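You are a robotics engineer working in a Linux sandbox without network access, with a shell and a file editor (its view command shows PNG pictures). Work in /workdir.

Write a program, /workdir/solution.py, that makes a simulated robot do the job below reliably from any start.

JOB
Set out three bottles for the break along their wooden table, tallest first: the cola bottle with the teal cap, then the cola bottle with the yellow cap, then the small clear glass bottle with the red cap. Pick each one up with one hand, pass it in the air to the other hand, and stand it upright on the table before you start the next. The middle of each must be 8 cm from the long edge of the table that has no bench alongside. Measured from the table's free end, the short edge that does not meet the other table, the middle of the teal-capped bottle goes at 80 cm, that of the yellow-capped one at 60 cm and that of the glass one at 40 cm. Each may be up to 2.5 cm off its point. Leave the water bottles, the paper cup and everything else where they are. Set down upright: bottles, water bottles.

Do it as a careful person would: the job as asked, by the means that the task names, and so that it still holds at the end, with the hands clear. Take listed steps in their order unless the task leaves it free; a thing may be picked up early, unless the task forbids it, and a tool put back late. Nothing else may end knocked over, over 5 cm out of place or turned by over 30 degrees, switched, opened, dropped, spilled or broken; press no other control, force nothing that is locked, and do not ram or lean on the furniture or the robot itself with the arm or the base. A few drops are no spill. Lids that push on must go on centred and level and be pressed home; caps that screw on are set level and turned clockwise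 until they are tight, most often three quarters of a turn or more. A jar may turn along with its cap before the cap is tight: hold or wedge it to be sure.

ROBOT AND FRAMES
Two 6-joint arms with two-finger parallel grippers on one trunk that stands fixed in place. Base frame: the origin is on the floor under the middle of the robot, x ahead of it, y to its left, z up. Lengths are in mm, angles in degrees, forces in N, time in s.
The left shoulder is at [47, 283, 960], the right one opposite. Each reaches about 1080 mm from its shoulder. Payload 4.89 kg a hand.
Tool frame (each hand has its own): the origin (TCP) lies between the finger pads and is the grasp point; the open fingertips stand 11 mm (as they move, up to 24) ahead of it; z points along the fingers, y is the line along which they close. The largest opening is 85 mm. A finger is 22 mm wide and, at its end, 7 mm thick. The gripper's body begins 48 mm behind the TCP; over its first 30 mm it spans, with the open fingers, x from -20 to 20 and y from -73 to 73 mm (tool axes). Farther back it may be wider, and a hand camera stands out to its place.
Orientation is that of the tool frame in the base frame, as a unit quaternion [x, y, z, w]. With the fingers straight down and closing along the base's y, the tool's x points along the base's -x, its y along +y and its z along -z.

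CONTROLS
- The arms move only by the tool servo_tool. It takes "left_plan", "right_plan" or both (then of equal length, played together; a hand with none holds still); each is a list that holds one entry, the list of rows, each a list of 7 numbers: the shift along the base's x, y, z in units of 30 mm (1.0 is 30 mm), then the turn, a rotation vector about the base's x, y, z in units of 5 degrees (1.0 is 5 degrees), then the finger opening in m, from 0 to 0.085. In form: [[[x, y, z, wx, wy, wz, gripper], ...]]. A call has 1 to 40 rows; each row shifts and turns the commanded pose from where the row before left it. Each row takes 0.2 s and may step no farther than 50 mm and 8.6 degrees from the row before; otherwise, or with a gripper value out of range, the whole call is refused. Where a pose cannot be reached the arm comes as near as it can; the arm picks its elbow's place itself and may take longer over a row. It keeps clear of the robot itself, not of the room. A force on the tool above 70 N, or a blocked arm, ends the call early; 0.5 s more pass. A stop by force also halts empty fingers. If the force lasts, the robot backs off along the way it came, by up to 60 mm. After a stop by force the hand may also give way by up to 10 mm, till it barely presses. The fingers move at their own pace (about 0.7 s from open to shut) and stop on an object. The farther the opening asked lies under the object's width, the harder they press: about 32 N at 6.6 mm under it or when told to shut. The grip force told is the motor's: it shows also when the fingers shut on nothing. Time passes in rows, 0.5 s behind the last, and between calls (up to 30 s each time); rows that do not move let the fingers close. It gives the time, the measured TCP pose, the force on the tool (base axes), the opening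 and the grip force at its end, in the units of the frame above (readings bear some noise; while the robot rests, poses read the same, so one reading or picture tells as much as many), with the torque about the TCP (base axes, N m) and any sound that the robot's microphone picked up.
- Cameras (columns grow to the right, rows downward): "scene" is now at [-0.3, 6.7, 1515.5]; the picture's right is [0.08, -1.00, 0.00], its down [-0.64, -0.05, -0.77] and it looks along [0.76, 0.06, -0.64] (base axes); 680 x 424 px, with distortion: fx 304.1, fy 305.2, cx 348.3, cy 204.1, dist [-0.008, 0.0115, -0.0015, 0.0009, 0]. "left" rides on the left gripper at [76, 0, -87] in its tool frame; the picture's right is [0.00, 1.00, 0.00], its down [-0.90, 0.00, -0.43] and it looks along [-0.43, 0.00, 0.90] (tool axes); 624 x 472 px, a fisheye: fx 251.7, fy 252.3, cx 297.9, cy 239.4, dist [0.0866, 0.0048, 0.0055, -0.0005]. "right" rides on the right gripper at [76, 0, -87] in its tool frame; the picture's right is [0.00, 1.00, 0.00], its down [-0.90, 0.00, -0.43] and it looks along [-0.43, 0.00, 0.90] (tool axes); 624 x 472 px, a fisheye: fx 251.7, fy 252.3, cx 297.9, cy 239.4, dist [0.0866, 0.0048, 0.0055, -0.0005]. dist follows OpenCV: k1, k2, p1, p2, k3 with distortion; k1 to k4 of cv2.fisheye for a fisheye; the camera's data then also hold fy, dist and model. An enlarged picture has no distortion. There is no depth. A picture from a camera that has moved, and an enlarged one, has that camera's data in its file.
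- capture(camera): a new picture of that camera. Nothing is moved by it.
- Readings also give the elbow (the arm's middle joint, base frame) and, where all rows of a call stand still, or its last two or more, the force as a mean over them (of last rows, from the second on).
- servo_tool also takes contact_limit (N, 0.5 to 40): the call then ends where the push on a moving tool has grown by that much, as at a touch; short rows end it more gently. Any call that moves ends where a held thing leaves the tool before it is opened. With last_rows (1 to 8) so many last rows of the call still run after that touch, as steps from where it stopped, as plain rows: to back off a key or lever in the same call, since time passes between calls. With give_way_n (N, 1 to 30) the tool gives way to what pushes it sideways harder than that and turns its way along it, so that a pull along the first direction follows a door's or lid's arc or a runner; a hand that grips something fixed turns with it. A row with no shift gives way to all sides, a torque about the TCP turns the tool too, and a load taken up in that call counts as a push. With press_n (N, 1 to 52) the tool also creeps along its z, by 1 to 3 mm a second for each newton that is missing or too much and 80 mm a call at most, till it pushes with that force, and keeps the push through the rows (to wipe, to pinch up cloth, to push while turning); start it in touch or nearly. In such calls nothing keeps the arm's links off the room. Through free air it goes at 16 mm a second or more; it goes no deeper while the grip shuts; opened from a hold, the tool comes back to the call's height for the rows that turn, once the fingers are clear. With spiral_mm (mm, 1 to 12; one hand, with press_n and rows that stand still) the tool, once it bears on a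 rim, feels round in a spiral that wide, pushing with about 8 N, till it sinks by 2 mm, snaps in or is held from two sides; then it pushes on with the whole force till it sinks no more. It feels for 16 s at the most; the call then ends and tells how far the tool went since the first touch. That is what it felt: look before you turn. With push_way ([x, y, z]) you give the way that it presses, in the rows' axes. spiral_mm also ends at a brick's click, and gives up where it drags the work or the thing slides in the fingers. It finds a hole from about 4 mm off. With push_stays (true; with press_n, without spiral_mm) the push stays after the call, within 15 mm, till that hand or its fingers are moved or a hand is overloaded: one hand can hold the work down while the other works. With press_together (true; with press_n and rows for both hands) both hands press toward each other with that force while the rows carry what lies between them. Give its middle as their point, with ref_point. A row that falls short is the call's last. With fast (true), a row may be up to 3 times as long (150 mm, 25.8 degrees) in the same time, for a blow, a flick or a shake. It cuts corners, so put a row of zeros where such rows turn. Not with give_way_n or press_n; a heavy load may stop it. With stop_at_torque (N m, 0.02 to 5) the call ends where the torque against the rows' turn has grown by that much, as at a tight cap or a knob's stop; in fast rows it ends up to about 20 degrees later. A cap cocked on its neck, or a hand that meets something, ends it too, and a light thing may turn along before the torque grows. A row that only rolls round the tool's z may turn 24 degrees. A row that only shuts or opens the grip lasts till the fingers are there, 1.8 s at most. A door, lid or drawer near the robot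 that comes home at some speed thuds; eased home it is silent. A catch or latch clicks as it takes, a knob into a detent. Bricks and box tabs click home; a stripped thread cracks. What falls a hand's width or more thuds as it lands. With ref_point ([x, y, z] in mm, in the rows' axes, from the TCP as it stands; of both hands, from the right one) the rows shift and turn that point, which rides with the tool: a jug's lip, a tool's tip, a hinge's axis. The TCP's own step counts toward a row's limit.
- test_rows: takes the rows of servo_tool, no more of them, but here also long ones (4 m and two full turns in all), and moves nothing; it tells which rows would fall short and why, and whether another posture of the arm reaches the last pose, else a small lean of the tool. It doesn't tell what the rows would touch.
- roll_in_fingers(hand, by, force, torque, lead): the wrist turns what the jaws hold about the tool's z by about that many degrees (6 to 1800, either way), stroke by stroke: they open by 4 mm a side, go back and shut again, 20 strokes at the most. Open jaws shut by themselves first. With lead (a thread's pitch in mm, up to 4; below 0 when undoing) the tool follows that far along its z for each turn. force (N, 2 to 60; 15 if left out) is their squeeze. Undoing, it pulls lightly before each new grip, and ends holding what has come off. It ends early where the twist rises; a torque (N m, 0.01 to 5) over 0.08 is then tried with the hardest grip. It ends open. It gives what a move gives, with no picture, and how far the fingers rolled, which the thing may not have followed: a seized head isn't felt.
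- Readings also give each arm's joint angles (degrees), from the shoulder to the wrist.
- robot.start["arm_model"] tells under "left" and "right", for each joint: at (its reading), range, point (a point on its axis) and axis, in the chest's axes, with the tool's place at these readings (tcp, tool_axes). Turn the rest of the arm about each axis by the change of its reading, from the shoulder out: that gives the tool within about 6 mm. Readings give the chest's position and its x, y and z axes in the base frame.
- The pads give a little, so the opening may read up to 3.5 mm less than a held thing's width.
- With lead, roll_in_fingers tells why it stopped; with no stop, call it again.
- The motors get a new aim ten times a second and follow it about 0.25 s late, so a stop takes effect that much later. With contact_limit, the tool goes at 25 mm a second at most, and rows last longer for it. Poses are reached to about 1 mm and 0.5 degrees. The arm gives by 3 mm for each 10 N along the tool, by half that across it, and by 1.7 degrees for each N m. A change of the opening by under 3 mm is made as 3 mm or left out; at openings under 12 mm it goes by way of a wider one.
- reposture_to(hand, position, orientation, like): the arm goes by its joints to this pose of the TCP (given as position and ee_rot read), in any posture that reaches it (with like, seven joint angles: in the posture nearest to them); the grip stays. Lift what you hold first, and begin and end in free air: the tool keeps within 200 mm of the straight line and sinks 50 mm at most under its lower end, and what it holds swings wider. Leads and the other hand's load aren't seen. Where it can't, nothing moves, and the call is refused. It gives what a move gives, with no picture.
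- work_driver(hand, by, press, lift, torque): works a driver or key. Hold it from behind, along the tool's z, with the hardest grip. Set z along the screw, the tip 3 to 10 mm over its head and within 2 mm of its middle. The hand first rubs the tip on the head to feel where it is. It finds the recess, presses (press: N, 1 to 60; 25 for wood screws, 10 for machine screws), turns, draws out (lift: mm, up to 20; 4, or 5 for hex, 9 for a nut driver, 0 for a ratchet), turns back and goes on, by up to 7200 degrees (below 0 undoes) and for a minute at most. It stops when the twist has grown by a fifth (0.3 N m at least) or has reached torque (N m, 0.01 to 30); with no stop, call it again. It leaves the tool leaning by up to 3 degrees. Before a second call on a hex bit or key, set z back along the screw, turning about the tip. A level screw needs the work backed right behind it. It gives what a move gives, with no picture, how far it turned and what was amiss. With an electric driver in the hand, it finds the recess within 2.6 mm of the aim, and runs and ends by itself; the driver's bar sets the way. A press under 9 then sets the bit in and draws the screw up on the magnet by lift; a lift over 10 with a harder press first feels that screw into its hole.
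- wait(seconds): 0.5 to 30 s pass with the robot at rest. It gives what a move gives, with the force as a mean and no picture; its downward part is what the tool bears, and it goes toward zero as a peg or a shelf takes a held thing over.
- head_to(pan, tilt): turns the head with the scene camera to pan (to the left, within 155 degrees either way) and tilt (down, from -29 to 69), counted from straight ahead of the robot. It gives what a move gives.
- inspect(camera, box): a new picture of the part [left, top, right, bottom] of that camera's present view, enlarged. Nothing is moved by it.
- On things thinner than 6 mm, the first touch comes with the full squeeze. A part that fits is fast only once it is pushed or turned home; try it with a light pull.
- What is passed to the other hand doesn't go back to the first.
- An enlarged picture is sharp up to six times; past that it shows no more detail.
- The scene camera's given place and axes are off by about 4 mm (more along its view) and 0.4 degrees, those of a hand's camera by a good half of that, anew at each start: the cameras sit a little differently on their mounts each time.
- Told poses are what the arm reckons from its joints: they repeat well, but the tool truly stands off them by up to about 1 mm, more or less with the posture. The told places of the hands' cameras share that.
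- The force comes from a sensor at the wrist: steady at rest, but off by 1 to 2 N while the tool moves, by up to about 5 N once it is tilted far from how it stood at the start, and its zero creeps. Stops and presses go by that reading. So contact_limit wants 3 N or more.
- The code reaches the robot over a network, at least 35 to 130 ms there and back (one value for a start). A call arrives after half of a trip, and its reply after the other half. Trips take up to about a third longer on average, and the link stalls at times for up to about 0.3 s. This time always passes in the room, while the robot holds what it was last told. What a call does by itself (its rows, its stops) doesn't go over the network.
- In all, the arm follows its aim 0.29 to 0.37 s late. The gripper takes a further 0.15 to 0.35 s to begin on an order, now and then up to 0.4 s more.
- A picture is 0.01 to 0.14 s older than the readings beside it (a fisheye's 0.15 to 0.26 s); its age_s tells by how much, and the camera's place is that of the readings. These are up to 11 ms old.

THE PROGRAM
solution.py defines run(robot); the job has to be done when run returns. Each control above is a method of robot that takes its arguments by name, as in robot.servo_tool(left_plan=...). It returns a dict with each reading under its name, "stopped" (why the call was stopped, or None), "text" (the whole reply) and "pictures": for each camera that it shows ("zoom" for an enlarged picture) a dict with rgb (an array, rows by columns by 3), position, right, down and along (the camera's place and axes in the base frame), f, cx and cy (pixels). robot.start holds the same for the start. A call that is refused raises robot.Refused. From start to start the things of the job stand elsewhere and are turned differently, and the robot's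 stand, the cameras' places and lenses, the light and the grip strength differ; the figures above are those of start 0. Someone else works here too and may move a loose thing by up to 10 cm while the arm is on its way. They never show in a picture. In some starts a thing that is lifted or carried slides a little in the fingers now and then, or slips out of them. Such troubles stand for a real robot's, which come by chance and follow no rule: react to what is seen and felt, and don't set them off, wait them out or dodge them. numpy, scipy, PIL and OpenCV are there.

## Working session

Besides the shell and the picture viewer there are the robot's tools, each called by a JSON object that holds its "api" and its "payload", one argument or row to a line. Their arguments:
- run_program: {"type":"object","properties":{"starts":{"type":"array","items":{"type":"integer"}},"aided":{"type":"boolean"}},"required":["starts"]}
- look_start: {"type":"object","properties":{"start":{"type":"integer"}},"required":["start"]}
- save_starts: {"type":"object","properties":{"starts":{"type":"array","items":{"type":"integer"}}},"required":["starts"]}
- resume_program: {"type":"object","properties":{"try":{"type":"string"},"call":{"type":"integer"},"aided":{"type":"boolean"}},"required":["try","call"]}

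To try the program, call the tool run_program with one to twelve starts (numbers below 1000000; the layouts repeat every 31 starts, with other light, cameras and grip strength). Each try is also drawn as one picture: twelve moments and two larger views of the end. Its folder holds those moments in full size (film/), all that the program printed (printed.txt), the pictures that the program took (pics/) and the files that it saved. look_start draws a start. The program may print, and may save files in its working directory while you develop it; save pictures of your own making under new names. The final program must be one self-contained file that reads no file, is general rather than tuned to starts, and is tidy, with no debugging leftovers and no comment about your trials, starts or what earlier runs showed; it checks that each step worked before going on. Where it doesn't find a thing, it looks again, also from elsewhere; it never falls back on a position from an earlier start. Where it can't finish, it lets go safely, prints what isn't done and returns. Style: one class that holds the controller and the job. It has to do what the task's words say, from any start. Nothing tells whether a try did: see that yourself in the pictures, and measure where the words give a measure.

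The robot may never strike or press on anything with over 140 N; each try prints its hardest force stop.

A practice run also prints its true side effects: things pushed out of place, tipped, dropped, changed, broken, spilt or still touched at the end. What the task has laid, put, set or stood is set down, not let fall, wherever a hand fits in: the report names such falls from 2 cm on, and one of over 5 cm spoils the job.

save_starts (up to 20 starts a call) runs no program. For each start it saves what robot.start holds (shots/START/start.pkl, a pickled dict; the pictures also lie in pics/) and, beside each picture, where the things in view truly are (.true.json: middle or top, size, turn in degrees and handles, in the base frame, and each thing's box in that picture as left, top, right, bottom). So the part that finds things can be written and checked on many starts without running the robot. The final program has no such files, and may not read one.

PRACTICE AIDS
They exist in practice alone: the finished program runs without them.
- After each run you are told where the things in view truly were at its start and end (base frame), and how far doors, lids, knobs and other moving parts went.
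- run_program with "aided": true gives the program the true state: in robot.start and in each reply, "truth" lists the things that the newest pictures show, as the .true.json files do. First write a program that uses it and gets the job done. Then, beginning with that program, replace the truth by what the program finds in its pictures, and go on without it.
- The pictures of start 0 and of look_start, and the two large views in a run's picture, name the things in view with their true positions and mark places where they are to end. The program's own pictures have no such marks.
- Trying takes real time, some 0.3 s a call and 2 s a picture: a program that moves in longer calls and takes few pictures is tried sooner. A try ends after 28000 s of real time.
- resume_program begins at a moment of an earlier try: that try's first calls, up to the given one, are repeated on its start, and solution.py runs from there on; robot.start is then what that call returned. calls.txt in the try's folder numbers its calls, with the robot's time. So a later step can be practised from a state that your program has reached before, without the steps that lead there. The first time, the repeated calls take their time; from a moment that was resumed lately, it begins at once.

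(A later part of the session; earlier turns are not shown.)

```bash
cd /workdir && ls && wc -l main.py hook.py && cat main.py
```

```text
aided.py
an.py
core.py
dev.py
exp.py
geo.py
hook.py
main.py
mont.py
ov.py
pics
plantest.py
prof.py
runs
see.py
seetest.py
seetest2.py
seetest3.py
sh.py
shots
solution.py
start0
tab.py
  697 main.py
   37 hook.py
  734 total
"""Set three bottles out along the table, passing each in the air from hand to hand.

One hand takes a bottle by its cap and carries it low over the table. The other takes it
round the body and stands it on its point. Lengths are in mm and angles in degrees. A hand's
pose is [x, y, z, yaw, pitch], with the fingers closing level.
"""
import cv2
import numpy as np
from scipy.spatial.distance import cdist
from scipy.spatial.transform import Rotation
from scipy.stats import theilslopes

SIDE = {"left": 1.0, "right": -1.0}
OTHER = {"left": "right", "right": "left"}
UP = np.array([0.0, 0.0, 1.0])

# The arm's links and the gripper's largest opening.
UPPER_ARM, FOREARM, ARM_OFFSET, WRIST, TOOL, OPEN = 425.0, 392.0, 134.0, 100.0, 242.0, 85.0
# The table's height, depth and board thickness, and the row's distance from its edge.
TABLE_TOP, TABLE_DEPTH, BOARD, INSET = 760.0, 500.0, 26.0, 80.0
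# Height of a carried bottle over the table.
LIFT = 55.0
# Where a hand is clear (ahead, left, up) of a grip on a cap, and of one round a body.
HOVER, BACK = np.array([-15.0, 0.0, 105.0]), np.array([-90.0, 0.0, 15.0])
ON_POINT, ATTEMPTS = 16.0, 6

# In the order of the job. along: from the free end. cap: radius, depth, height of its middle.
# neck_grip, body_grip: heights at which the hands take hold. profile: (height, radius).
BOTTLES = {
    "teal": dict(along=800, cap=(15.2, 21, 224), neck_grip=221, body_grip=105, dark=True,
                 profile=[(0, 33), (145, 33), (208, 14), (214, 16), (236, 16)]),
    "yellow": dict(along=600, cap=(15.2, 21, 196), neck_grip=193, body_grip=88, dark=True,
                   profile=[(0, 29), (115, 29), (178, 13), (185, 16), (208, 16)]),
    "glass": dict(along=400, cap=(14.0, 6, 160), neck_grip=151, body_grip=58, dark=False,
                  profile=[(0, 27), (75, 27), (130, 13), (153, 15), (165, 15)]),
}


class BottleJob:
    """The controller of both arms, the perception and the job."""

    class Setback(Exception):
        """A step did not work out."""

    def __init__(self, robot):
        self.robot = robot
        self.state = robot.start
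        chest = np.array(robot.start["chest position"])
        self.shoulder = {h: chest + robot.start["arm_model"][h]["point"][0] for h in SIDE}
        self.jaws = {hand: OPEN for hand in SIDE}
        self.random = np.random.default_rng(0)
        # The table's frame: its corner, the way across it and the way along it from the free end.
        self.corner, self.inward, self.lengthwise = None, np.array([1.0, 0.0]), np.array([0.0, -1.0])
        self.scene_fix = Rotation.identity()
        self.feet = {}
        self.clutter = np.zeros((0, 4))
        self.taker = {}
        self.way_out = {}
        self.done = set()

    # ------------------------------------------------------------------ geometry

    @staticmethod
    def axes(poses):
        """The tool's axes as the columns of a matrix."""
        yaw, pitch = np.radians(poses[..., 3]), np.radians(poses[..., 4])
        z = np.stack([np.cos(pitch) * np.cos(yaw), np.cos(pitch) * np.sin(yaw), -np.sin(pitch)], -1)
        y = np.stack([-np.sin(yaw), np.cos(yaw), np.zeros_like(yaw)], -1)
        return np.stack([np.cross(y, z), y, z], -1)

    @staticmethod
    def shifted(poses, ahead=0.0, left=0.0, up=0.0):
        out = np.array(poses, float)
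        yaw = np.radians(out[..., 3])
        out[..., 0] += ahead * np.cos(yaw) - left * np.sin(yaw)
        out[..., 1] += ahead * np.sin(yaw) + left * np.cos(yaw)
        out[..., 2] += up
        return out

    def pose(self, hand):
        _, y, z = Rotation.from_quat(self.state[hand + "_ee_rot"]).as_matrix().T
        yaw = np.arctan2(-y[0], y[1])
        pitch = np.arctan2(-z[2], z[0] * np.cos(yaw) + z[1] * np.sin(yaw))
        return np.r_[self.state[hand + "_position"], np.degrees([yaw, pitch])]

    def on_table(self, deep, along, height=0.0):
        """Base-frame points from their distances to the table's long edge, free end and top."""
        deep, along, height = (a[..., None] for a in np.broadcast_arrays(deep, along, height))
        return np.concatenate([self.corner + deep * self.inward + along * self.lengthwise, TABLE_TOP + height], -1)

    def goal(self, name):
        return self.on_table(INSET, BOTTLES[name]["along"])

    @staticmethod
    def hand_balls(opening):
        """The gripper, its camera and the wrist as balls (x, y, z, radius) in the tool frame."""
        half, out = opening / 2, 13 * np.sqrt(1 - (opening / OPEN) ** 2)
        finger = [(x, half + 6, z + out, 8) for x in (-5, 5) for z in (5, -9)]
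        finger += [(0, half + 12, out - 24, 15), (0, half + 19, out - 40, 18),
                   (0, half * 0.6 + 30, -62, 19), (0, half * 0.4 + 33, -86, 19)]
        mirrored = [(x, -y, z, r) for x, y, z, r in finger]
        palm = [(0, y, -80, 22) for y in (-20, 0, 20)]
        body = [(0, 0, z, 41) for z in (-112, -140, -170, -205, -242, -268)]
        camera = [(82, 0, -99, 23), (52, 0, -103, 11), (-42, 0, -96, 21)]
        return np.array(finger + mirrored + palm + body + camera, float)

    def arm_balls(self, hand, poses, opening=OPEN):
        """Centres and radii of balls that cover the arm at each pose, and its slack to the joints' ends."""
        side, base = SIDE[hand], self.shoulder[hand]
        axes = self.axes(poses)
        wrist = poses[:, :3] - TOOL * axes[..., 2]
        flat = wrist[:, :2] - base[:2]
        span = np.maximum(np.linalg.norm(flat, axis=1), ARM_OFFSET + 1)
        swing = np.arctan2(flat[:, 1], flat[:, 0]) + side * np.arcsin(ARM_OFFSET / span)
        ahead = np.stack([np.cos(swing), np.sin(swing), 0 * swing], -1)
        across = np.cross(UP, ahead)
        link = np.cross(axes[..., 2], across)
        bend = np.linalg.norm(link, axis=1)
        link /= np.maximum(bend, 1e-6)[:, None]
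        joint = wrist - WRIST * link
        far, high = ((joint - base) * ahead).sum(1), joint[:, 2] - base[2]
        reach = np.hypot(far, high)
        cosine = (reach ** 2 + UPPER_ARM ** 2 - FOREARM ** 2) / (2 * reach * UPPER_ARM)
        rise = (np.arctan2(high, far) + np.arccos(np.clip(cosine, -1, 1)))[:, None]
        elbow = base + UPPER_ARM * (np.cos(rise) * ahead + np.sin(rise) * UP)
        forearm = joint + 127 * side * across - elbow
        nod = 90 + np.degrees(np.arctan2((forearm * ahead).sum(1), forearm[:, 2])
                              - np.arctan2((link * ahead).sum(1), link[:, 2]))
        slack = np.min([UPPER_ARM + FOREARM - reach, reach - 200, 300 * (bend - 0.35),
                        3 * (268 - nod), 3 * (nod - 40)], 0)
        own = self.hand_balls(opening)
        links = [wrist - d * link for d in (35, 70, 100, 126)]
        links += [joint + d * side * across for d in (45, 90, 127, 152)]
        links += [elbow + f * forearm for f in np.linspace(0.3, 0.9, 7)]
        centres = np.concatenate([self.carried(poses, own), np.stack(links, 1)], 1)
        return centres, np.r_[own[:, 3], np.full(len(links), 43.0)], slack

    def carried(self, poses, balls):
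        return poses[:, None, :3] + np.einsum("nij,kj->nki", self.axes(poses), balls[:, :3])

    @staticmethod
    def bottle_balls(name, foot):
        heights, radii = np.array(BOTTLES[name]["profile"], float).T
        middles = np.linspace(0.7 * radii[0], heights[-1] - 9, 10)
        return np.c_[foot + np.outer(middles, UP), np.interp(middles, heights, radii) + 1]

    def obstacles(self, without=None, arm=None):
        balls = [self.clutter] + [self.bottle_balls(n, foot) for n, foot in self.feet.items() if n != without]
        if arm:
            centres, radii, _ = self.arm_balls(arm, self.pose(arm)[None])
            balls.append(np.c_[centres[0], radii])
        return np.concatenate(balls)

    @staticmethod
    def gap(centres, radii, balls):
        """For each set of centres, the least distance from its balls to the other balls."""
        if not len(balls):
            return np.full(len(centres), 500.0)
        points = centres.reshape(-1, 3)
        apart = [(cdist(points[k:k + 5000], balls[:, :3]) - balls[:, 3]).min(1) for k in range(0, len(points), 5000)]
        return (np.concatenate(apart).reshape(centres.shape[:2]) - radii).min(1)

    def room(self, hand, poses, balls, opening=OPEN, load=None):
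        """Clearance at each pose. Margins to the table and the joints' ends, being well known, count for more."""
        flat = np.reshape(poses, (-1, 5))
        centres, radii, slack = self.arm_balls(hand, flat, opening)
        outside = np.minimum((centres[..., :2] - self.corner) @ self.inward, 0)
        over = np.hypot(np.maximum(centres[..., 2] - TABLE_TOP, 0), outside) - radii
        known = np.minimum(slack, over.min(1))
        room = np.minimum(self.gap(centres, radii, balls), np.where(known < 1, known - 1, 14 + 2 * known))
        if load is not None:
            room = np.minimum(room, self.gap(self.carried(flat, load), load[:, 3], balls))
        return room.reshape(np.shape(poses)[:-1])

    # ------------------------------------------------------------------ motion

    def call(self, control, **arguments):
        reply = getattr(self.robot, control)(**arguments)
        if "left_position" in reply:
            self.state = reply
        return reply

    def rows(self, hand, poses):
        shifts = np.diff(np.vstack([self.state[hand + "_position"], poses[:, :3]]), axis=0)
        turned = Rotation.concatenate([Rotation.from_quat([self.state[hand + "_ee_rot"]]),
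                                       Rotation.from_matrix(self.axes(poses))])
        turns = (turned[1:] * turned[:-1].inv()).as_rotvec(degrees=True)
        return np.c_[shifts / 30, turns / 5, np.full(len(poses), self.jaws[hand] / 1000)].tolist()

    def move(self, paths, step=40.0, **options):
        """Take each hand through its poses, by up to step mm a row. Tells whether they arrived."""
        points = {h: np.vstack([self.pose(h), path]) for h, path in paths.items()}
        marks = {}
        for hand, path in points.items():
            legs = np.diff(path, axis=0)
            needed = np.maximum(np.linalg.norm(legs[:, :3], axis=1) / step,
                                np.linalg.norm(legs[:, 3:], axis=1) / min(7.0, step / 4))
            marks[hand] = np.r_[0, np.cumsum(needed + 1e-6)]
        count = int(np.ceil(max(m[-1] for m in marks.values()))) + 1
        pace = np.r_[0.5, np.ones(count - 2), 0.5]
        share = np.cumsum(pace) / pace.sum()
        poses = {h: np.stack([np.interp(share * marks[h][-1], marks[h], column) for column in path.T], -1)
                 for h, path in points.items()}
        for first in range(0, count, 40):
            part = {h: p[first:first + 40] for h, p in poses.items()}
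            reply = self.call("servo_tool", **{h + "_plan": [self.rows(h, p)] for h, p in part.items()}, **options)
            if reply["stopped"] or any(np.linalg.norm((self.pose(h) - p[-1]) * [1, 1, 1, 2, 2]) > 8
                                       for h, p in part.items()):
                return False
        return True

    def go(self, hand, path, step=40.0, **options):
        if not self.move({hand: path}, step, **options):
            raise self.Setback(f"the {hand} hand was stopped on its way ({self.state['stopped'] or 'fell short'})")

    def set_jaws(self, hand, opening, rows=3):
        self.jaws[hand] = opening
        self.call("servo_tool", **{hand + "_plan": [[[0.0] * 6 + [opening / 1000]] * rows]})
        return self.state[hand + "_width"]

    def holds(self, hand):
        return self.jaws[hand] == 0 and self.state[hand + "_width"] > 15

    def route(self, hand, goal, balls, load):
        """The straight way if it is clear, else the best way by two via points, and its clearance."""
        start, opening = self.pose(hand), min(self.state[hand + "_width"], OPEN)
        wanted = min(30.0, self.room(hand, np.array([start, goal]), balls, opening, load).min() - 2)
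        share = np.linspace(0, 1, 11)[1:, None]
        best, best_cost, best_room = np.array([2 * start + goal, start + 2 * goal]) / 3, np.inf, 0.0
        spread = np.array([110, 110, 110, 20, 0] if load is None else [70, 70, 0, 20, 0])
        for scale in (0, 1, 1, 1, 0.6, 0.3, 0.15):
            vias = best + scale * spread * self.random.normal(size=(50 if scale else 1, 2, 5))
            points = np.concatenate([np.tile(start, (len(vias), 1, 1)), vias, np.tile(goal, (len(vias), 1, 1))], 1)
            legs = np.diff(points, axis=1)
            poses = (points[:, :-1, None] + share * legs[:, :, None]).reshape(len(vias), -1, 5)
            room = self.room(hand, poses, balls, opening, load)
            if not scale and room.min() >= wanted:
                return [goal], room.min()
            cost = (np.linalg.norm(legs * [1, 1, 1, 2, 2], axis=2).sum(1)
                    + 30 * np.maximum(wanted - room.min(1), 0) + 30 * np.maximum(35 - room, 0).mean(1))
            if load is not None:
                cost += 5 * np.maximum(45 - (poses[..., :2] - self.corner) @ self.inward, 0).max(1)
            k = cost.argmin()
            if cost[k] < best_cost:
                best, best_cost, best_room = vias[k], cost[k], room[k].min()
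        return [*best, goal], best_room

    def travel(self, hand, goal, holding=None):
        """Go round whatever is in the way; slowly, and staying over the table, when holding a bottle."""
        load, start = None, self.pose(hand)
        if holding:
            load = self.bottle_balls(holding, self.feet[holding])
            load[:, :3] = (load[:, :3] - start[:3]) @ self.axes(start)
        path, room = self.route(hand, goal, self.obstacles(holding, OTHER[hand]), load)
        if room < 0:
            raise self.Setback(f"there is no clear way for the {hand} hand")
        self.go(hand, path, 12.0 if holding else 40.0)
        if holding:
            self.feet[holding] = self.feet[holding] + self.pose(hand)[:3] - start[:3]

    @staticmethod
    def rest_pose(hand):
        return np.array([600.0, 600.0 * SIDE[hand], 1090.0, 0.0, 35.0])

    def rest(self):
        """Bring both hands clear of the table and out of the scene camera's view of it."""
        for hand in sorted(SIDE, key=lambda h: -self.pose(h)[2]):
            if np.linalg.norm(self.pose(hand) - self.rest_pose(hand)) > 10:
                self.travel(hand, self.rest_pose(hand))

    # ------------------------------------------------------------------ seeing

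    def picture(self, camera, box=None):
        if box is None:
            picture = dict(self.call("capture", camera=camera)["pictures"][camera])
        else:
            picture = dict(self.call("inspect", camera=camera, box=box)["pictures"]["zoom"])
        if camera == "scene":
            picture.update({axis: self.scene_fix.apply(picture[axis]) for axis in ("right", "down", "along")})
< truncated lines 307-448 >
...EPTH, 3.0)[:, None], np.arange(-15, 1200, 3.0)[None], level)
        _, labels, stats, _ = cv2.connectedComponentsWithStats((self.sample(picture, name, grid) > 0.5).astype(np.uint8))
        found = []
        for k in np.flatnonzero(stats[:, cv2.CC_STAT_AREA] > 30)[1:]:
            centre = grid[labels == k].mean(0)
            for _ in range(2):
                match, centre, width = self.measure_cap(picture, name, centre)
                centre = eye + (centre - eye) * (TABLE_TOP + level - eye[2]) / (centre[2] - eye[2])
            shoulder = centre - np.outer(np.arange(45, 85, 5), UP)[None]
            if match < 0.68 or abs(width - 1) > 0.12 or (spec["dark"] and self.sample(picture, "dark", shoulder).mean() < 0.2):
                continue
            if np.linalg.norm(centre - eye) < 220:
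                # From close by, the cap's width tells its distance as well as its height does.
                centre = eye + (centre - eye) * (1 + 1 / width) / 2
            found.append((match, np.r_[centre[:2], TABLE_TOP]))
        return max(found, key=lambda f: f[0], default=None)

    def note_bottles(self, pictures):
        """Update the places of the bottles that the pictures show, and return their names."""
        seen = set()
        for name in BOTTLES:
            found = [f for f in (self.sight(picture, name) for picture in pictures) if f]
            if found:
                self.feet[name] = max(found, key=lambda f: f[0])[1]
                seen.add(name)
        return seen

    def note_clutter(self, scene):
        """Keep out of the patches of table that are covered by something other than the three bottles."""
        grid = self.on_table(np.arange(10, TABLE_DEPTH - 25, 7.0)[:, None], np.arange(25, 1200, 7.0)[None])
        covered = (self.sample(scene, "wood", grid) < 0.5) & (self.sample(scene, "seen", grid) > 0.99)
        rays = grid - scene["position"]
        rays /= np.linalg.norm(rays, axis=-1, keepdims=True)
        for name, foot in self.feet.items():
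            for ball in self.bottle_balls(name, foot):
                covered &= np.linalg.norm(np.cross(rays, ball[:3] - scene["position"]), axis=-1) > ball[3] + 16
        covered = cv2.morphologyEx(covered.astype(np.uint8), cv2.MORPH_OPEN, np.ones((4, 4), np.uint8))
        rim = covered > cv2.erode(covered, np.ones((7, 7), np.uint8), borderValue=0)
        cells = grid[::3, ::3][rim[::3, ::3]]
        self.clutter = np.concatenate([np.c_[cells + h * UP, np.full(len(cells), 12.0)] for h in (50, 90)])

    def look(self, needed):
        """Find the bottles with the scene camera, and those it misses with a hand's camera from elsewhere."""
        self.rest()
        scene, close_ups = self.picture("scene"), []
        for along in ((-20, 560), (440, 1050)):
            corners = self.on_table(*np.meshgrid((0, TABLE_DEPTH), along, (0, 250)))
            pixels = self.project(scene, corners.reshape(-1, 3))
            size = np.array(scene["rgb"].shape[1::-1])
            low, high = np.clip(pixels.min(0), 0, size - 40), np.clip(pixels.max(0), 40, size)
            close_ups.append(self.picture("scene", [int(v) for v in (*low, *high)]))
        seen = self.note_bottles(close_ups)
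        for hand, along, yaw in (("left", 350, 0), ("left", 100, -25), ("left", 600, 0), ("right", 850, 15)):
            if not seen.issuperset(needed):
                self.go(hand, [np.r_[self.on_table(-60, along, 400), yaw, 55]])
                seen |= self.note_bottles([self.picture(hand)])
                self.go(hand, [self.rest_pose(hand)])
        self.note_clutter(scene)
        return seen

    def cap_drop(self, hand, name):
        """How far the cap between a hand's fingers lies under its proper place, or None if it isn't there."""
        picture, spec, pose = self.picture(hand), BOTTLES[name], self.pose(hand)
        heights = np.arange(-50, 35, 0.5)
        middle = pose[:3] + (spec["cap"][2] - spec["neck_grip"]) * UP
        grid = middle + heights[:, None, None] * UP + np.arange(-9, 9.5)[:, None] * self.axes(pose)[:, 1]
        profile = self.sample(picture, name, grid).mean(1)
        span = int(2 * spec["cap"][1]) + 8
        smooth = np.convolve(profile, np.hanning(span + 8), "same") / np.hanning(span + 8).sum()
        k = smooth.argmax()
        if smooth[k] < 0.2:
            return None
        near = slice(max(k - span // 2 - 4, 0), k + span // 2 + 5)
        return -np.average(heights[near], weights=profile[near])

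    # ------------------------------------------------------------------ planning

    def fan(self, hand, point, pitches):
        """Poses at a point, turned to either side of the line from the shoulder, and their turns."""
        flat = point[:2] - self.shoulder[hand][:2]
        turn, pitch = (a.ravel() for a in np.meshgrid(np.arange(-52, 53, 4.0), pitches))
        return np.c_[np.tile(point, (len(turn), 1)), np.degrees(np.arctan2(flat[1], flat[0])) + turn, pitch], turn

    def plan_pick(self, hand, name):
        grips, turn = self.fan(hand, self.feet[name] + BOTTLES[name]["neck_grip"] * UP, (20, 25, 30, 35))
        way = [self.shifted(grips, *(f * HOVER)) for f in (0, 0.3, 0.6, 1)] + [self.shifted(grips, up=LIFT)]
        room = self.room(hand, np.stack(way, 1), self.obstacles(name)).min(1)
        k = (np.minimum(room, 40) - 0.1 * np.abs(turn) - 0.3 * np.abs(grips[:, 4] - 30)).argmax()
        return grips[k], room[k]

    def plan_stand(self, hand, name, height, pitch, yaw):
        """The pose that stands the bottle, held at this height, on its point, and the clearance there."""
        ends, _ = self.fan(hand, self.goal(name) + height * UP, (pitch,))
        way = [ends, self.shifted(ends, up=LIFT), self.shifted(ends, *BACK)]
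        room = self.room(hand, np.stack(way, 1), self.obstacles(name)).min(1)
        k = (np.minimum(room, 30) - 0.1 * np.abs(ends[:, 3] - yaw)).argmax()
        return ends[k], room[k]

    def plan_pass(self, giver, name, pitch):
        """Poses of the giving and the taking hand, as nearly over the bottle's point as there is room."""
        spec, taker, balls = BOTTLES[name], OTHER[giver], self.obstacles(name)
        pitches = (20, 25, 30)
        end_room = [self.plan_stand(taker, name, spec["body_grip"], p, 30 * SIDE[giver])[1] for p in pitches]
        best = (-np.inf, None, None, -1.0)
        for deep in (0, 50):
            for along in (0, -40, 40, -80, 80, -130, 130):
                foot = self.on_table(INSET + deep, spec["along"] + along, LIFT)
                own = self.bottle_balls(name, foot)
                gives, _ = self.fan(giver, foot + spec["neck_grip"] * UP, (pitch,))
                takes, _ = self.fan(taker, foot + spec["body_grip"] * UP, pitches)
                give_room = self.room(giver, np.stack([gives, self.shifted(gives, *HOVER)], 1), balls).min(1)
                give_room = np.minimum(give_room, self.gap(own[None, :, :3], own[:, 3], balls))
                take_room = self.room(taker, np.stack([takes, self.shifted(takes, -90)], 1), balls).min(1)
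                take_room = np.minimum(take_room, np.repeat(end_room, len(gives)))
                centres, radii, _ = self.arm_balls(taker, takes)
                for give, other, free in zip(gives, self.arm_balls(giver, gives)[0], give_room):
                    if free < 0:
                        continue
                    between = self.gap(centres, radii, np.c_[other, radii])
                    room = np.minimum(np.minimum(take_room, free), 1.6 * between)
                    score = (np.minimum(room, 30) + 0.1 * np.minimum(between, 35) + 0.1 * np.minimum(take_room, 45)
                             - 0.1 * np.hypot(deep, along) - 0.05 * np.abs(np.abs(takes[:, 3] - give[3]) - 90))
                    k = score.argmax()
                    if score[k] > best[0]:
                        best = (score[k], give, takes[k], room[k])
        return best[1:]

    def choose_giver(self, name):
        """The hand with the most room to pick the bottle up and pass it on."""
        def merit(hand):
            grip, room = self.plan_pick(hand, name)
            return min(room, self.plan_pass(hand, name, grip[4])[2], 20.0) if room > 0 else room
        return max(SIDE, key=merit)

    # ------------------------------------------------------------------ the job

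    def pick_up(self, hand, name):
        """Take the bottle by its cap and lift it, looking again until it has stayed where it was seen."""
        for _ in range(4):
            grip, room = self.plan_pick(hand, name)
            if room < 0:
                raise self.Setback(f"the {hand} hand has no room to take the bottle")
            self.travel(hand, self.shifted(grip, *HOVER))
            found = self.sight(self.picture(hand), name)
            if not found:
                raise self.Setback("the bottle is not where it was seen")
            shift, self.feet[name] = found[1] - self.feet[name], found[1]
            if np.linalg.norm(shift) < 12:
                break
        else:
            raise self.Setback("the bottle does not stay in one place")
        grip[:3] += shift
        self.way_out[hand] = HOVER
        self.go(hand, [self.shifted(grip, *(0.6 * HOVER)), grip], 15.0, contact_limit=6)
        drop = self.cap_drop(hand, name)
        if drop is None or abs(drop) > 9:
            raise self.Setback("the cap is not between the fingers")
        if not 22 < self.set_jaws(hand, 0) < 38:
            raise self.Setback("the fingers did not close on the cap")
        self.go(hand, [self.shifted(grip, up=LIFT)], 8.0)
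        self.check_cap_hold(hand, name)

    def check_cap_hold(self, hand, name):
        """Make sure that the bottle has not slid far in the fingers, and note where it hangs."""
        drop = self.cap_drop(hand, name) if self.holds(hand) else None
        if drop is None or drop > 10:
            raise self.Setback("the bottle slid in the fingers")
        self.feet[name] = self.pose(hand)[:3] - (BOTTLES[name]["neck_grip"] + max(drop, 0)) * UP

    def hand_over(self, giver, name):
        spec, taker = BOTTLES[name], OTHER[giver]
        give, take, room = self.plan_pass(giver, name, self.pose(giver)[4])
        if room < 0:
            raise self.Setback("there is no room to pass the bottle")
        self.travel(giver, give, name)
        self.check_cap_hold(giver, name)
        self.travel(taker, self.shifted(take, -90))
        self.check_cap_hold(giver, name)
        take[:3] = self.feet[name] + spec["body_grip"] * UP
        self.way_out[taker] = BACK
        self.go(taker, [self.shifted(take, -60), take], 15.0, contact_limit=6)
        self.check_cap_hold(giver, name)
        width = self.set_jaws(taker, 0)
        if not -10 < width - 2 * spec["profile"][0][1] < 4 or not self.holds(giver):
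            raise self.Setback("the second hand did not get hold of the bottle")
        self.taker[name] = taker
        self.release(giver)
        if not self.holds(taker):
            raise self.Setback("the bottle slipped from the second hand")

    def lower(self, hand):
        """Go down until what the hand holds stands on the table. Tells whether it was felt to."""
        below = self.shifted(self.pose(hand), up=-LIFT - 12)
        return not self.move({hand: [below]}, 4.0, contact_limit=4) and bool(self.state["stopped"])

    def release(self, hand):
        """Ease the fingers so that the bottle settles between them, open them and draw the hand away."""
        if self.holds(hand):
            self.set_jaws(hand, min(self.state[hand + "_width"] + 7, OPEN), rows=6)
        if self.set_jaws(hand, OPEN) < OPEN - 5:
            raise self.Setback(f"the {hand} hand does not open")
        self.go(hand, [self.shifted(self.pose(hand), *self.way_out.pop(hand))], 20.0)

    def stand(self, hand, name):
        pose = self.pose(hand)
        height = pose[2] - self.feet[name][2]
        end, room = self.plan_stand(hand, name, height, pose[4], pose[3])
        if room < 0:
            raise self.Setback("there is no room to stand the bottle on its point")
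        self.travel(hand, np.r_[end[:2], pose[2], end[3:]], name)
        if not self.holds(hand) or not self.lower(hand):
            raise self.Setback("the bottle did not come down on the table")
        self.feet[name] = self.goal(name)
        self.release(hand)

    def let_go(self):
        """Stand whatever is held on the table and take the hands off it."""
        for hand in sorted(self.way_out, key=lambda h: self.pose(h)[2]):
            if self.holds(hand) and not self.holds(OTHER[hand]):
                self.lower(hand)
            self.release(hand)
        for foot in self.feet.values():
            foot[2] = TABLE_TOP

    def in_place(self, name):
        return name in self.taker and np.linalg.norm(self.feet[name] - self.goal(name)) < ON_POINT

    def set_out(self, name):
        """Pick, pass and stand one bottle. Once passed, it is only ever put right by the hand that took it."""
        if name in self.taker:
            self.pick_up(self.taker[name], name)
        else:
            giver = self.choose_giver(name)
            self.pick_up(giver, name)
            self.hand_over(giver, name)
        self.stand(self.taker[name], name)

    def work(self):
        """Keep on with the first bottle that is not seen upright on its point."""
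        if not self.move({h: [np.r_[560, self.pose(h)[1], 1110, 0, 90], self.rest_pose(h)] for h in SIDE}):
            raise self.Setback("the arms could not be brought aside")
        self.find_table()
        attempts = dict.fromkeys(BOTTLES, 0)
        while True:
            seen = self.look(BOTTLES)
            self.done = {name for name in seen if self.in_place(name)}
            name = next((name for name in BOTTLES if name not in self.done), None)
            if name is None:
                return
            attempts[name] += 1
            if attempts[name] > ATTEMPTS:
                raise self.Setback(f"the {name} bottle could not be set out")
            try:
                if name not in seen:
                    raise self.Setback("it is not seen standing on the table")
                self.set_out(name)
            except self.Setback as setback:
                print(f"{name} bottle: {setback}")
                self.let_go()

    def run(self):
        try:
            self.work()
        except (self.Setback, self.robot.Refused) as reason:
            print(f"Stopped: {reason}")
            try:
                self.let_go()
                if self.corner is not None:
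                    self.rest()
            except (self.Setback, self.robot.Refused) as further:
                print(f"The hands could not be cleared: {further}")
        left = [name for name in BOTTLES if name not in self.done]
        print(f"Not set out: {', '.join(left)}." if left else "All three bottles are set out.")


def run(robot):
    BottleJob(robot).run()
```

```bash
cd /workdir && cat hook.py && ls runs && cat runs/009_start3/printed.txt | head -50 && wc runs/009_start3/log.txt
```

```text
# ---- development logging
import pickle as _pk, sys as _sys
_H={'teal':236,'yellow':208,'glass':165}
def _log(*a):
    with open('log.txt','a') as f: print(*a,file=f)
def _truth(r):
    return {min(_H,key=lambda n:abs(_H[n]-max(t['size']))):t for t in r.get('truth',[]) if 'soda' in t['name']}
_call=BottleJob.call
def _mycall(self,control,**kw):
    r=_call(self,control,**kw); self._n=getattr(self,'_n',0)+1
    f=_sys._getframe(1); names=[]
    while f: names.append(f.f_code.co_name); f=f.f_back
    names=[n for n in names if n not in('move','go','run','work','set_out','<module>','w','picture')][:2]
    self._T={**getattr(self,'_T',{}),**_truth(r)}
    if control=='servo_tool':
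        hs=[h for h in SIDE if h+'_plan' in kw]
        _log(f"{self._n:3d} {r['clock']:6.1f} {'<'.join(names):24s}",*[f"{h[0]} {np.round(self.pose(h)).astype(int).tolist()} w{r[h+'_width']} F{r[h+'_contact_force'][2]}" for h in hs],
             '|',*[f"{n[0]} {int(t['centre'][0])},{int(t['centre'][1])},{int(t['foot_top_z'][0]-760)} t{t['tilt']}" for n,t in _truth(r).items()], (r['stopped'] or '')[:110],[f'{k}: {v}'[:150] for k,v in r.items() if 'reach' in k or 'sound' in k or 'hear' in k] or '')
    elif r.get('pictures'):
        _pk.dump(dict(pic=list(r['pictures'].values())[0],truth=r.get('truth'),state={k:v for k,v in self.state.items() if k not in('pictures','arm_model')}),open(f"shot_{self._n:03d}_{names[0]}.pkl",'wb'))
    return r
BottleJob.call=_mycall
def _wrap(name,show):
    f=getattr(BottleJob,name)
    def w(self,*a,**k):
        r=f(self,*a,**k); _log('      ',name,show(self,a,r)); return r
    setattr(BottleJob,name,w)
def _err(self,n,foot): return np.round(foot[:2]-self._T[n]['centre'][:2]).tolist() if n in self._T else np.round(foot[:2]).tolist()
_wrap('cap_drop',lambda s,a,r:(a,r and round(r,1),a[1] in s._T and round(s.pose(a[0])[2]-BOTTLES[a[1]]['neck_grip']-s._T[a[1]]['foot_top_z'][0],1)))
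_wrap('sight',lambda s,a,r:(a[1],r and (round(float(r[0]),2),_err(s,a[1],r[1]))))
_wrap('route',lambda s,a,r:(a[0],len(r[0]),round(r[1])))
_wrap('plan_pick',lambda s,a,r:(a,np.round(r[0]).tolist(),round(r[1])))
_wrap('plan_pass',lambda s,a,r:(a[:2],r[0] is not None and (np.round(r[0]).tolist(),np.round(r[1]).tolist()),round(r[2])))
_wrap('find_table',lambda s,a,r:(np.round(s.corner,1),np.round(s.inward,3)))
_wrap('note_clutter',lambda s,a,r:len(s.clutter))
002_start1
004_start0
005_start0
006_start0
007_start1
007_start10
007_start11
007_start12
007_start2
007_start3
007_start4
007_start5
007_start6
007_start7
007_start8
007_start9
008_start3
009_start3
All three bottles are set out.
  139  1762 12046 runs/009_start3/log.txt
```

```bash
cd /workdir && sed -n 300,452p main.py
```

```text
        return dict(picture, seen=np.ones(light.shape, np.float32), dark=soft(0.2, 0.42 - light),
                    wood=soft(0.2, warm + 0.2, 0.3 - warm, 0.2 - np.abs(reddish), light - 0.3),
                    teal=soft(0.1, -reddish - 0.38, bluish - 0.15, 0.44 - bluish, light - 0.15),
                    yellow=soft(0.1, -bluish - 0.16, 0.02 - 0.25 * bluish - reddish, reddish + 0.2, light - 0.35),
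                    glass=soft(0.2, reddish - 0.33, bluish + 0.1 * reddish - 0.1, light - 0.2))

    @staticmethod
    def project(picture, points):
        apart = points - picture["position"]
        x, y, z = (apart @ picture[axis] for axis in ("right", "down", "along"))
        if picture.get("model") == "fisheye":
            off = np.hypot(x, y) + 1e-9
            angle = np.arctan2(off, z)
            scale = angle * np.polyval([*picture["dist"][::-1], 1], angle ** 2) / off
            u, v = x * scale, y * scale
        else:
            u, v = x / np.maximum(z, 1e-3), y / np.maximum(z, 1e-3)
            if "dist" in picture:
                k1, k2, p1, p2, k3 = picture["dist"]
                square = np.minimum(u * u + v * v, 4.0)
                scale = np.polyval([k3, k2, k1, 1], square)
                u, v = (u * scale + 2 * p1 * u * v + p2 * (square + 2 * u * u),
                        v * scale + 2 * p2 * u * v + p1 * (square + 2 * v * v))
        return np.stack([picture["cx"] + picture["f"] * u, picture["cy"] + picture.get("fy", picture["f"]) * v], -1)

    def sample(self, picture, mask, points):
        """A mask's values where a grid of points shows in the picture."""
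        pixels = np.clip(self.project(picture, points), -9, 9999).astype(np.float32)
        return cv2.remap(picture[mask], pixels[..., 0], pixels[..., 1], cv2.INTER_LINEAR)

    def outline(self, picture, deep, along):
        """Points on the table's near edge and on its free end, from the wood within a grid."""
        grid = self.on_table(deep[:, None], along[None])
        wood = (self.sample(picture, "wood", grid) > 0.5).astype(np.uint8)
        wood = cv2.morphologyEx(wood, cv2.MORPH_OPEN, np.ones((5, 5), np.uint8))
        count, labels, stats, _ = cv2.connectedComponentsWithStats(wood)
        top = (labels == 1 + stats[1:, cv2.CC_STAT_AREA].argmax()) if count > 1 else labels > 0
        seen = self.sample(picture, "seen", grid) > 0.99
        edge = [grid[i - 1:i + 1, j, :2].mean(0) for j, i in enumerate(top.argmax(0)) if i > 2 and seen[i - 3, j]]
        end = [grid[i, j - 1:j + 1, :2].mean(0) for i, j in enumerate(top.argmax(1)) if j > 2 and seen[i, j - 3]]
        # From the robot's side the wood ends at the board's lower edge.
        eye = picture["position"]
        edge = eye[:2] + (np.reshape(edge, (-1, 2)) - eye[:2]) * (1 + BOARD / (eye[2] - TABLE_TOP))
        return edge, np.reshape(end, (-1, 2))

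    def fit_table(self, edge, end):
        """Set the table's frame from points on its outline, if they make a clear corner."""
        if len(edge) < 40:
            return False
        x, y = edge[::max(1, len(edge) // 300)].T
        off = x - theilslopes(x, y)[0] * y
        good = np.abs(off - np.median(off)) < 6
        if good.mean() < 0.6:
            return False
        slope, offset = np.polyfit(y[good], x[good], 1)
        inward = np.array([1.0, -slope]) / np.hypot(1, slope)
        lengthwise = np.array([inward[1], -inward[0]])
        deep, along = (end - [offset, 0]) @ inward, (end - [offset, 0]) @ lengthwise
        along = along[(deep > 15) & (deep < 250)]
        if len(along) < 15 or np.mean(np.abs(along - np.median(along)) < 8) < 0.6:
            return False
        self.corner, self.inward, self.lengthwise = [offset, 0] + np.median(along) * lengthwise, inward, lengthwise
        return True

    def find_table(self):
        """Find the corner with the scene camera, measure it with both hands' cameras, and true up the former."""
        for pan, tilt in ((8, 35), (28, 35), (-12, 35), (8, 22), (45, 35)):
            self.call("head_to", pan=pan, tilt=tilt)
            scene = self.picture("scene")
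            self.corner = np.zeros(2)
            if self.fit_table(*self.outline(scene, np.arange(400, 1600, 4.0), np.arange(-1400, 700, 4.0))):
                break
        else:
            self.corner = None
            raise self.Setback("the table's free end was not found")
        marks = np.array([0, 0, 250]), np.array([0, 800, 0])
        rough = self.on_table(*marks)
        for back, along, height in ((-40, 150, 320), (-70, 60, 360), (-20, 240, 380)):
            poses = {hand: [np.r_[self.on_table(back, along + more, height), 0, 75]]
                     for hand, more in (("left", 0), ("right", 620))}
            if not self.move(poses):
                raise self.Setback("the hands could not be brought over the table's edge")
            edge, end = self.outline(self.picture("left"), np.arange(-80, 260, 2.0), np.arange(-100, 450, 2.0))
            more, _ = self.outline(self.picture("right"), np.arange(-80, 120, 2.0), np.arange(550, 1050, 2.0))
            if self.fit_table(np.vstack([edge, more]), end):
                eye = scene["position"]
                self.scene_fix = Rotation.align_vectors(self.on_table(*marks) - eye, rough - eye)[0]
                return self.move({hand: [self.rest_pose(hand)] for hand in SIDE})
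        raise self.Setback("the table's edges could not be measured")

    def measure_cap(self, picture, name, centre):
        """The blob near centre that best fits an upright cap: its match (0 to 1), middle and relative width."""
        radius, depth, _ = BOTTLES[name]["cap"]
        ray = (centre - picture["position"]) / np.linalg.norm(centre - picture["position"])
        aside = np.cross(UP, ray) / np.hypot(*ray[:2])
        up = np.cross(ray, aside)
        steps = np.arange(-45, 45.1, 0.5)
        mask = self.sample(picture, name, centre + steps[:, None, None] * up + steps[:, None] * aside) > 0.5
        mask = cv2.morphologyEx(mask.astype(np.uint8), cv2.MORPH_CLOSE, np.ones((7, 7), np.uint8))
        mask = cv2.morphologyEx(mask, cv2.MORPH_OPEN, np.ones((7, 7), np.uint8))
        turn = np.linspace(0, 2 * np.pi, 40)
        rim = radius * abs(ray[2]) * np.sin(turn) + np.sign(np.sin(turn)) * up[2] * depth / 2
        model = cv2.convexHull(np.float32(np.c_[radius * np.cos(turn), rim]))
        best = (0.0, centre, 1.0)
        for blob in cv2.findContours(mask, cv2.RETR_EXTERNAL, cv2.CHAIN_APPROX_NONE)[0]:
            hull = np.float32(cv2.convexHull(blob) * 0.5 - 45)
            moments = cv2.moments(hull)
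            area = moments["m00"]
            if area < 100:
                continue
            middle = np.float32([moments["m10"] / area, moments["m01"] / area])
            shared = cv2.intersectConvexConvex(hull - middle, model)[0]
            match = shared / (area + cv2.contourArea(model) - shared) * np.sqrt(cv2.contourArea(blob) / 4 / area)
            if match > best[0]:
                best = (match, centre + middle[0] * aside + middle[1] * up, np.ptp(hull[..., 0]) / (2 * radius))
        return best

    def sight(self, picture, name):
        """The best (match, foot) of this bottle standing upright on the table, or None."""
        spec, eye = BOTTLES[name], picture["position"]
        level = spec["cap"][2]
        grid = self.on_table(np.arange(-15, TABLE_DEPTH, 3.0)[:, None], np.arange(-15, 1200, 3.0)[None], level)
        _, labels, stats, _ = cv2.connectedComponentsWithStats((self.sample(picture, name, grid) > 0.5).astype(np.uint8))
        found = []
        for k in np.flatnonzero(stats[:, cv2.CC_STAT_AREA] > 30)[1:]:
            centre = grid[labels == k].mean(0)
            for _ in range(2):
                match, centre, width = self.measure_cap(picture, name, centre)
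                centre = eye + (centre - eye) * (TABLE_TOP + level - eye[2]) / (centre[2] - eye[2])
            shoulder = centre - np.outer(np.arange(45, 85, 5), UP)[None]
            if match < 0.68 or abs(width - 1) > 0.12 or (spec["dark"] and self.sample(picture, "dark", shoulder).mean() < 0.2):
                continue
            if np.linalg.norm(centre - eye) < 220:
                # From close by, the cap's width tells its distance as well as its height does.
                centre = eye + (centre - eye) * (1 + 1 / width) / 2
            found.append((match, np.r_[centre[:2], TABLE_TOP]))
        return max(found, key=lambda f: f[0], default=None)

    def note_bottles(self, pictures):
        """Update the places of the bottles that the pictures show, and return their names."""
        seen = set()
        for name in BOTTLES:
            found = [f for f in (self.sight(picture, name) for picture in pictures) if f]
            if found:
                self.feet[name] = max(found, key=lambda f: f[0])[1]
                seen.add(name)
        return seen

    def note_clutter(self, scene):
        """Keep out of the patches of table that are covered by something other than the three bottles."""
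        grid = self.on_table(np.arange(10, TABLE_DEPTH - 25, 7.0)[:, None], np.arange(25, 1200, 7.0)[None])
        covered = (self.sample(scene, "wood", grid) < 0.5) & (self.sample(scene, "seen", grid) > 0.99)
        rays = grid - scene["position"]
```

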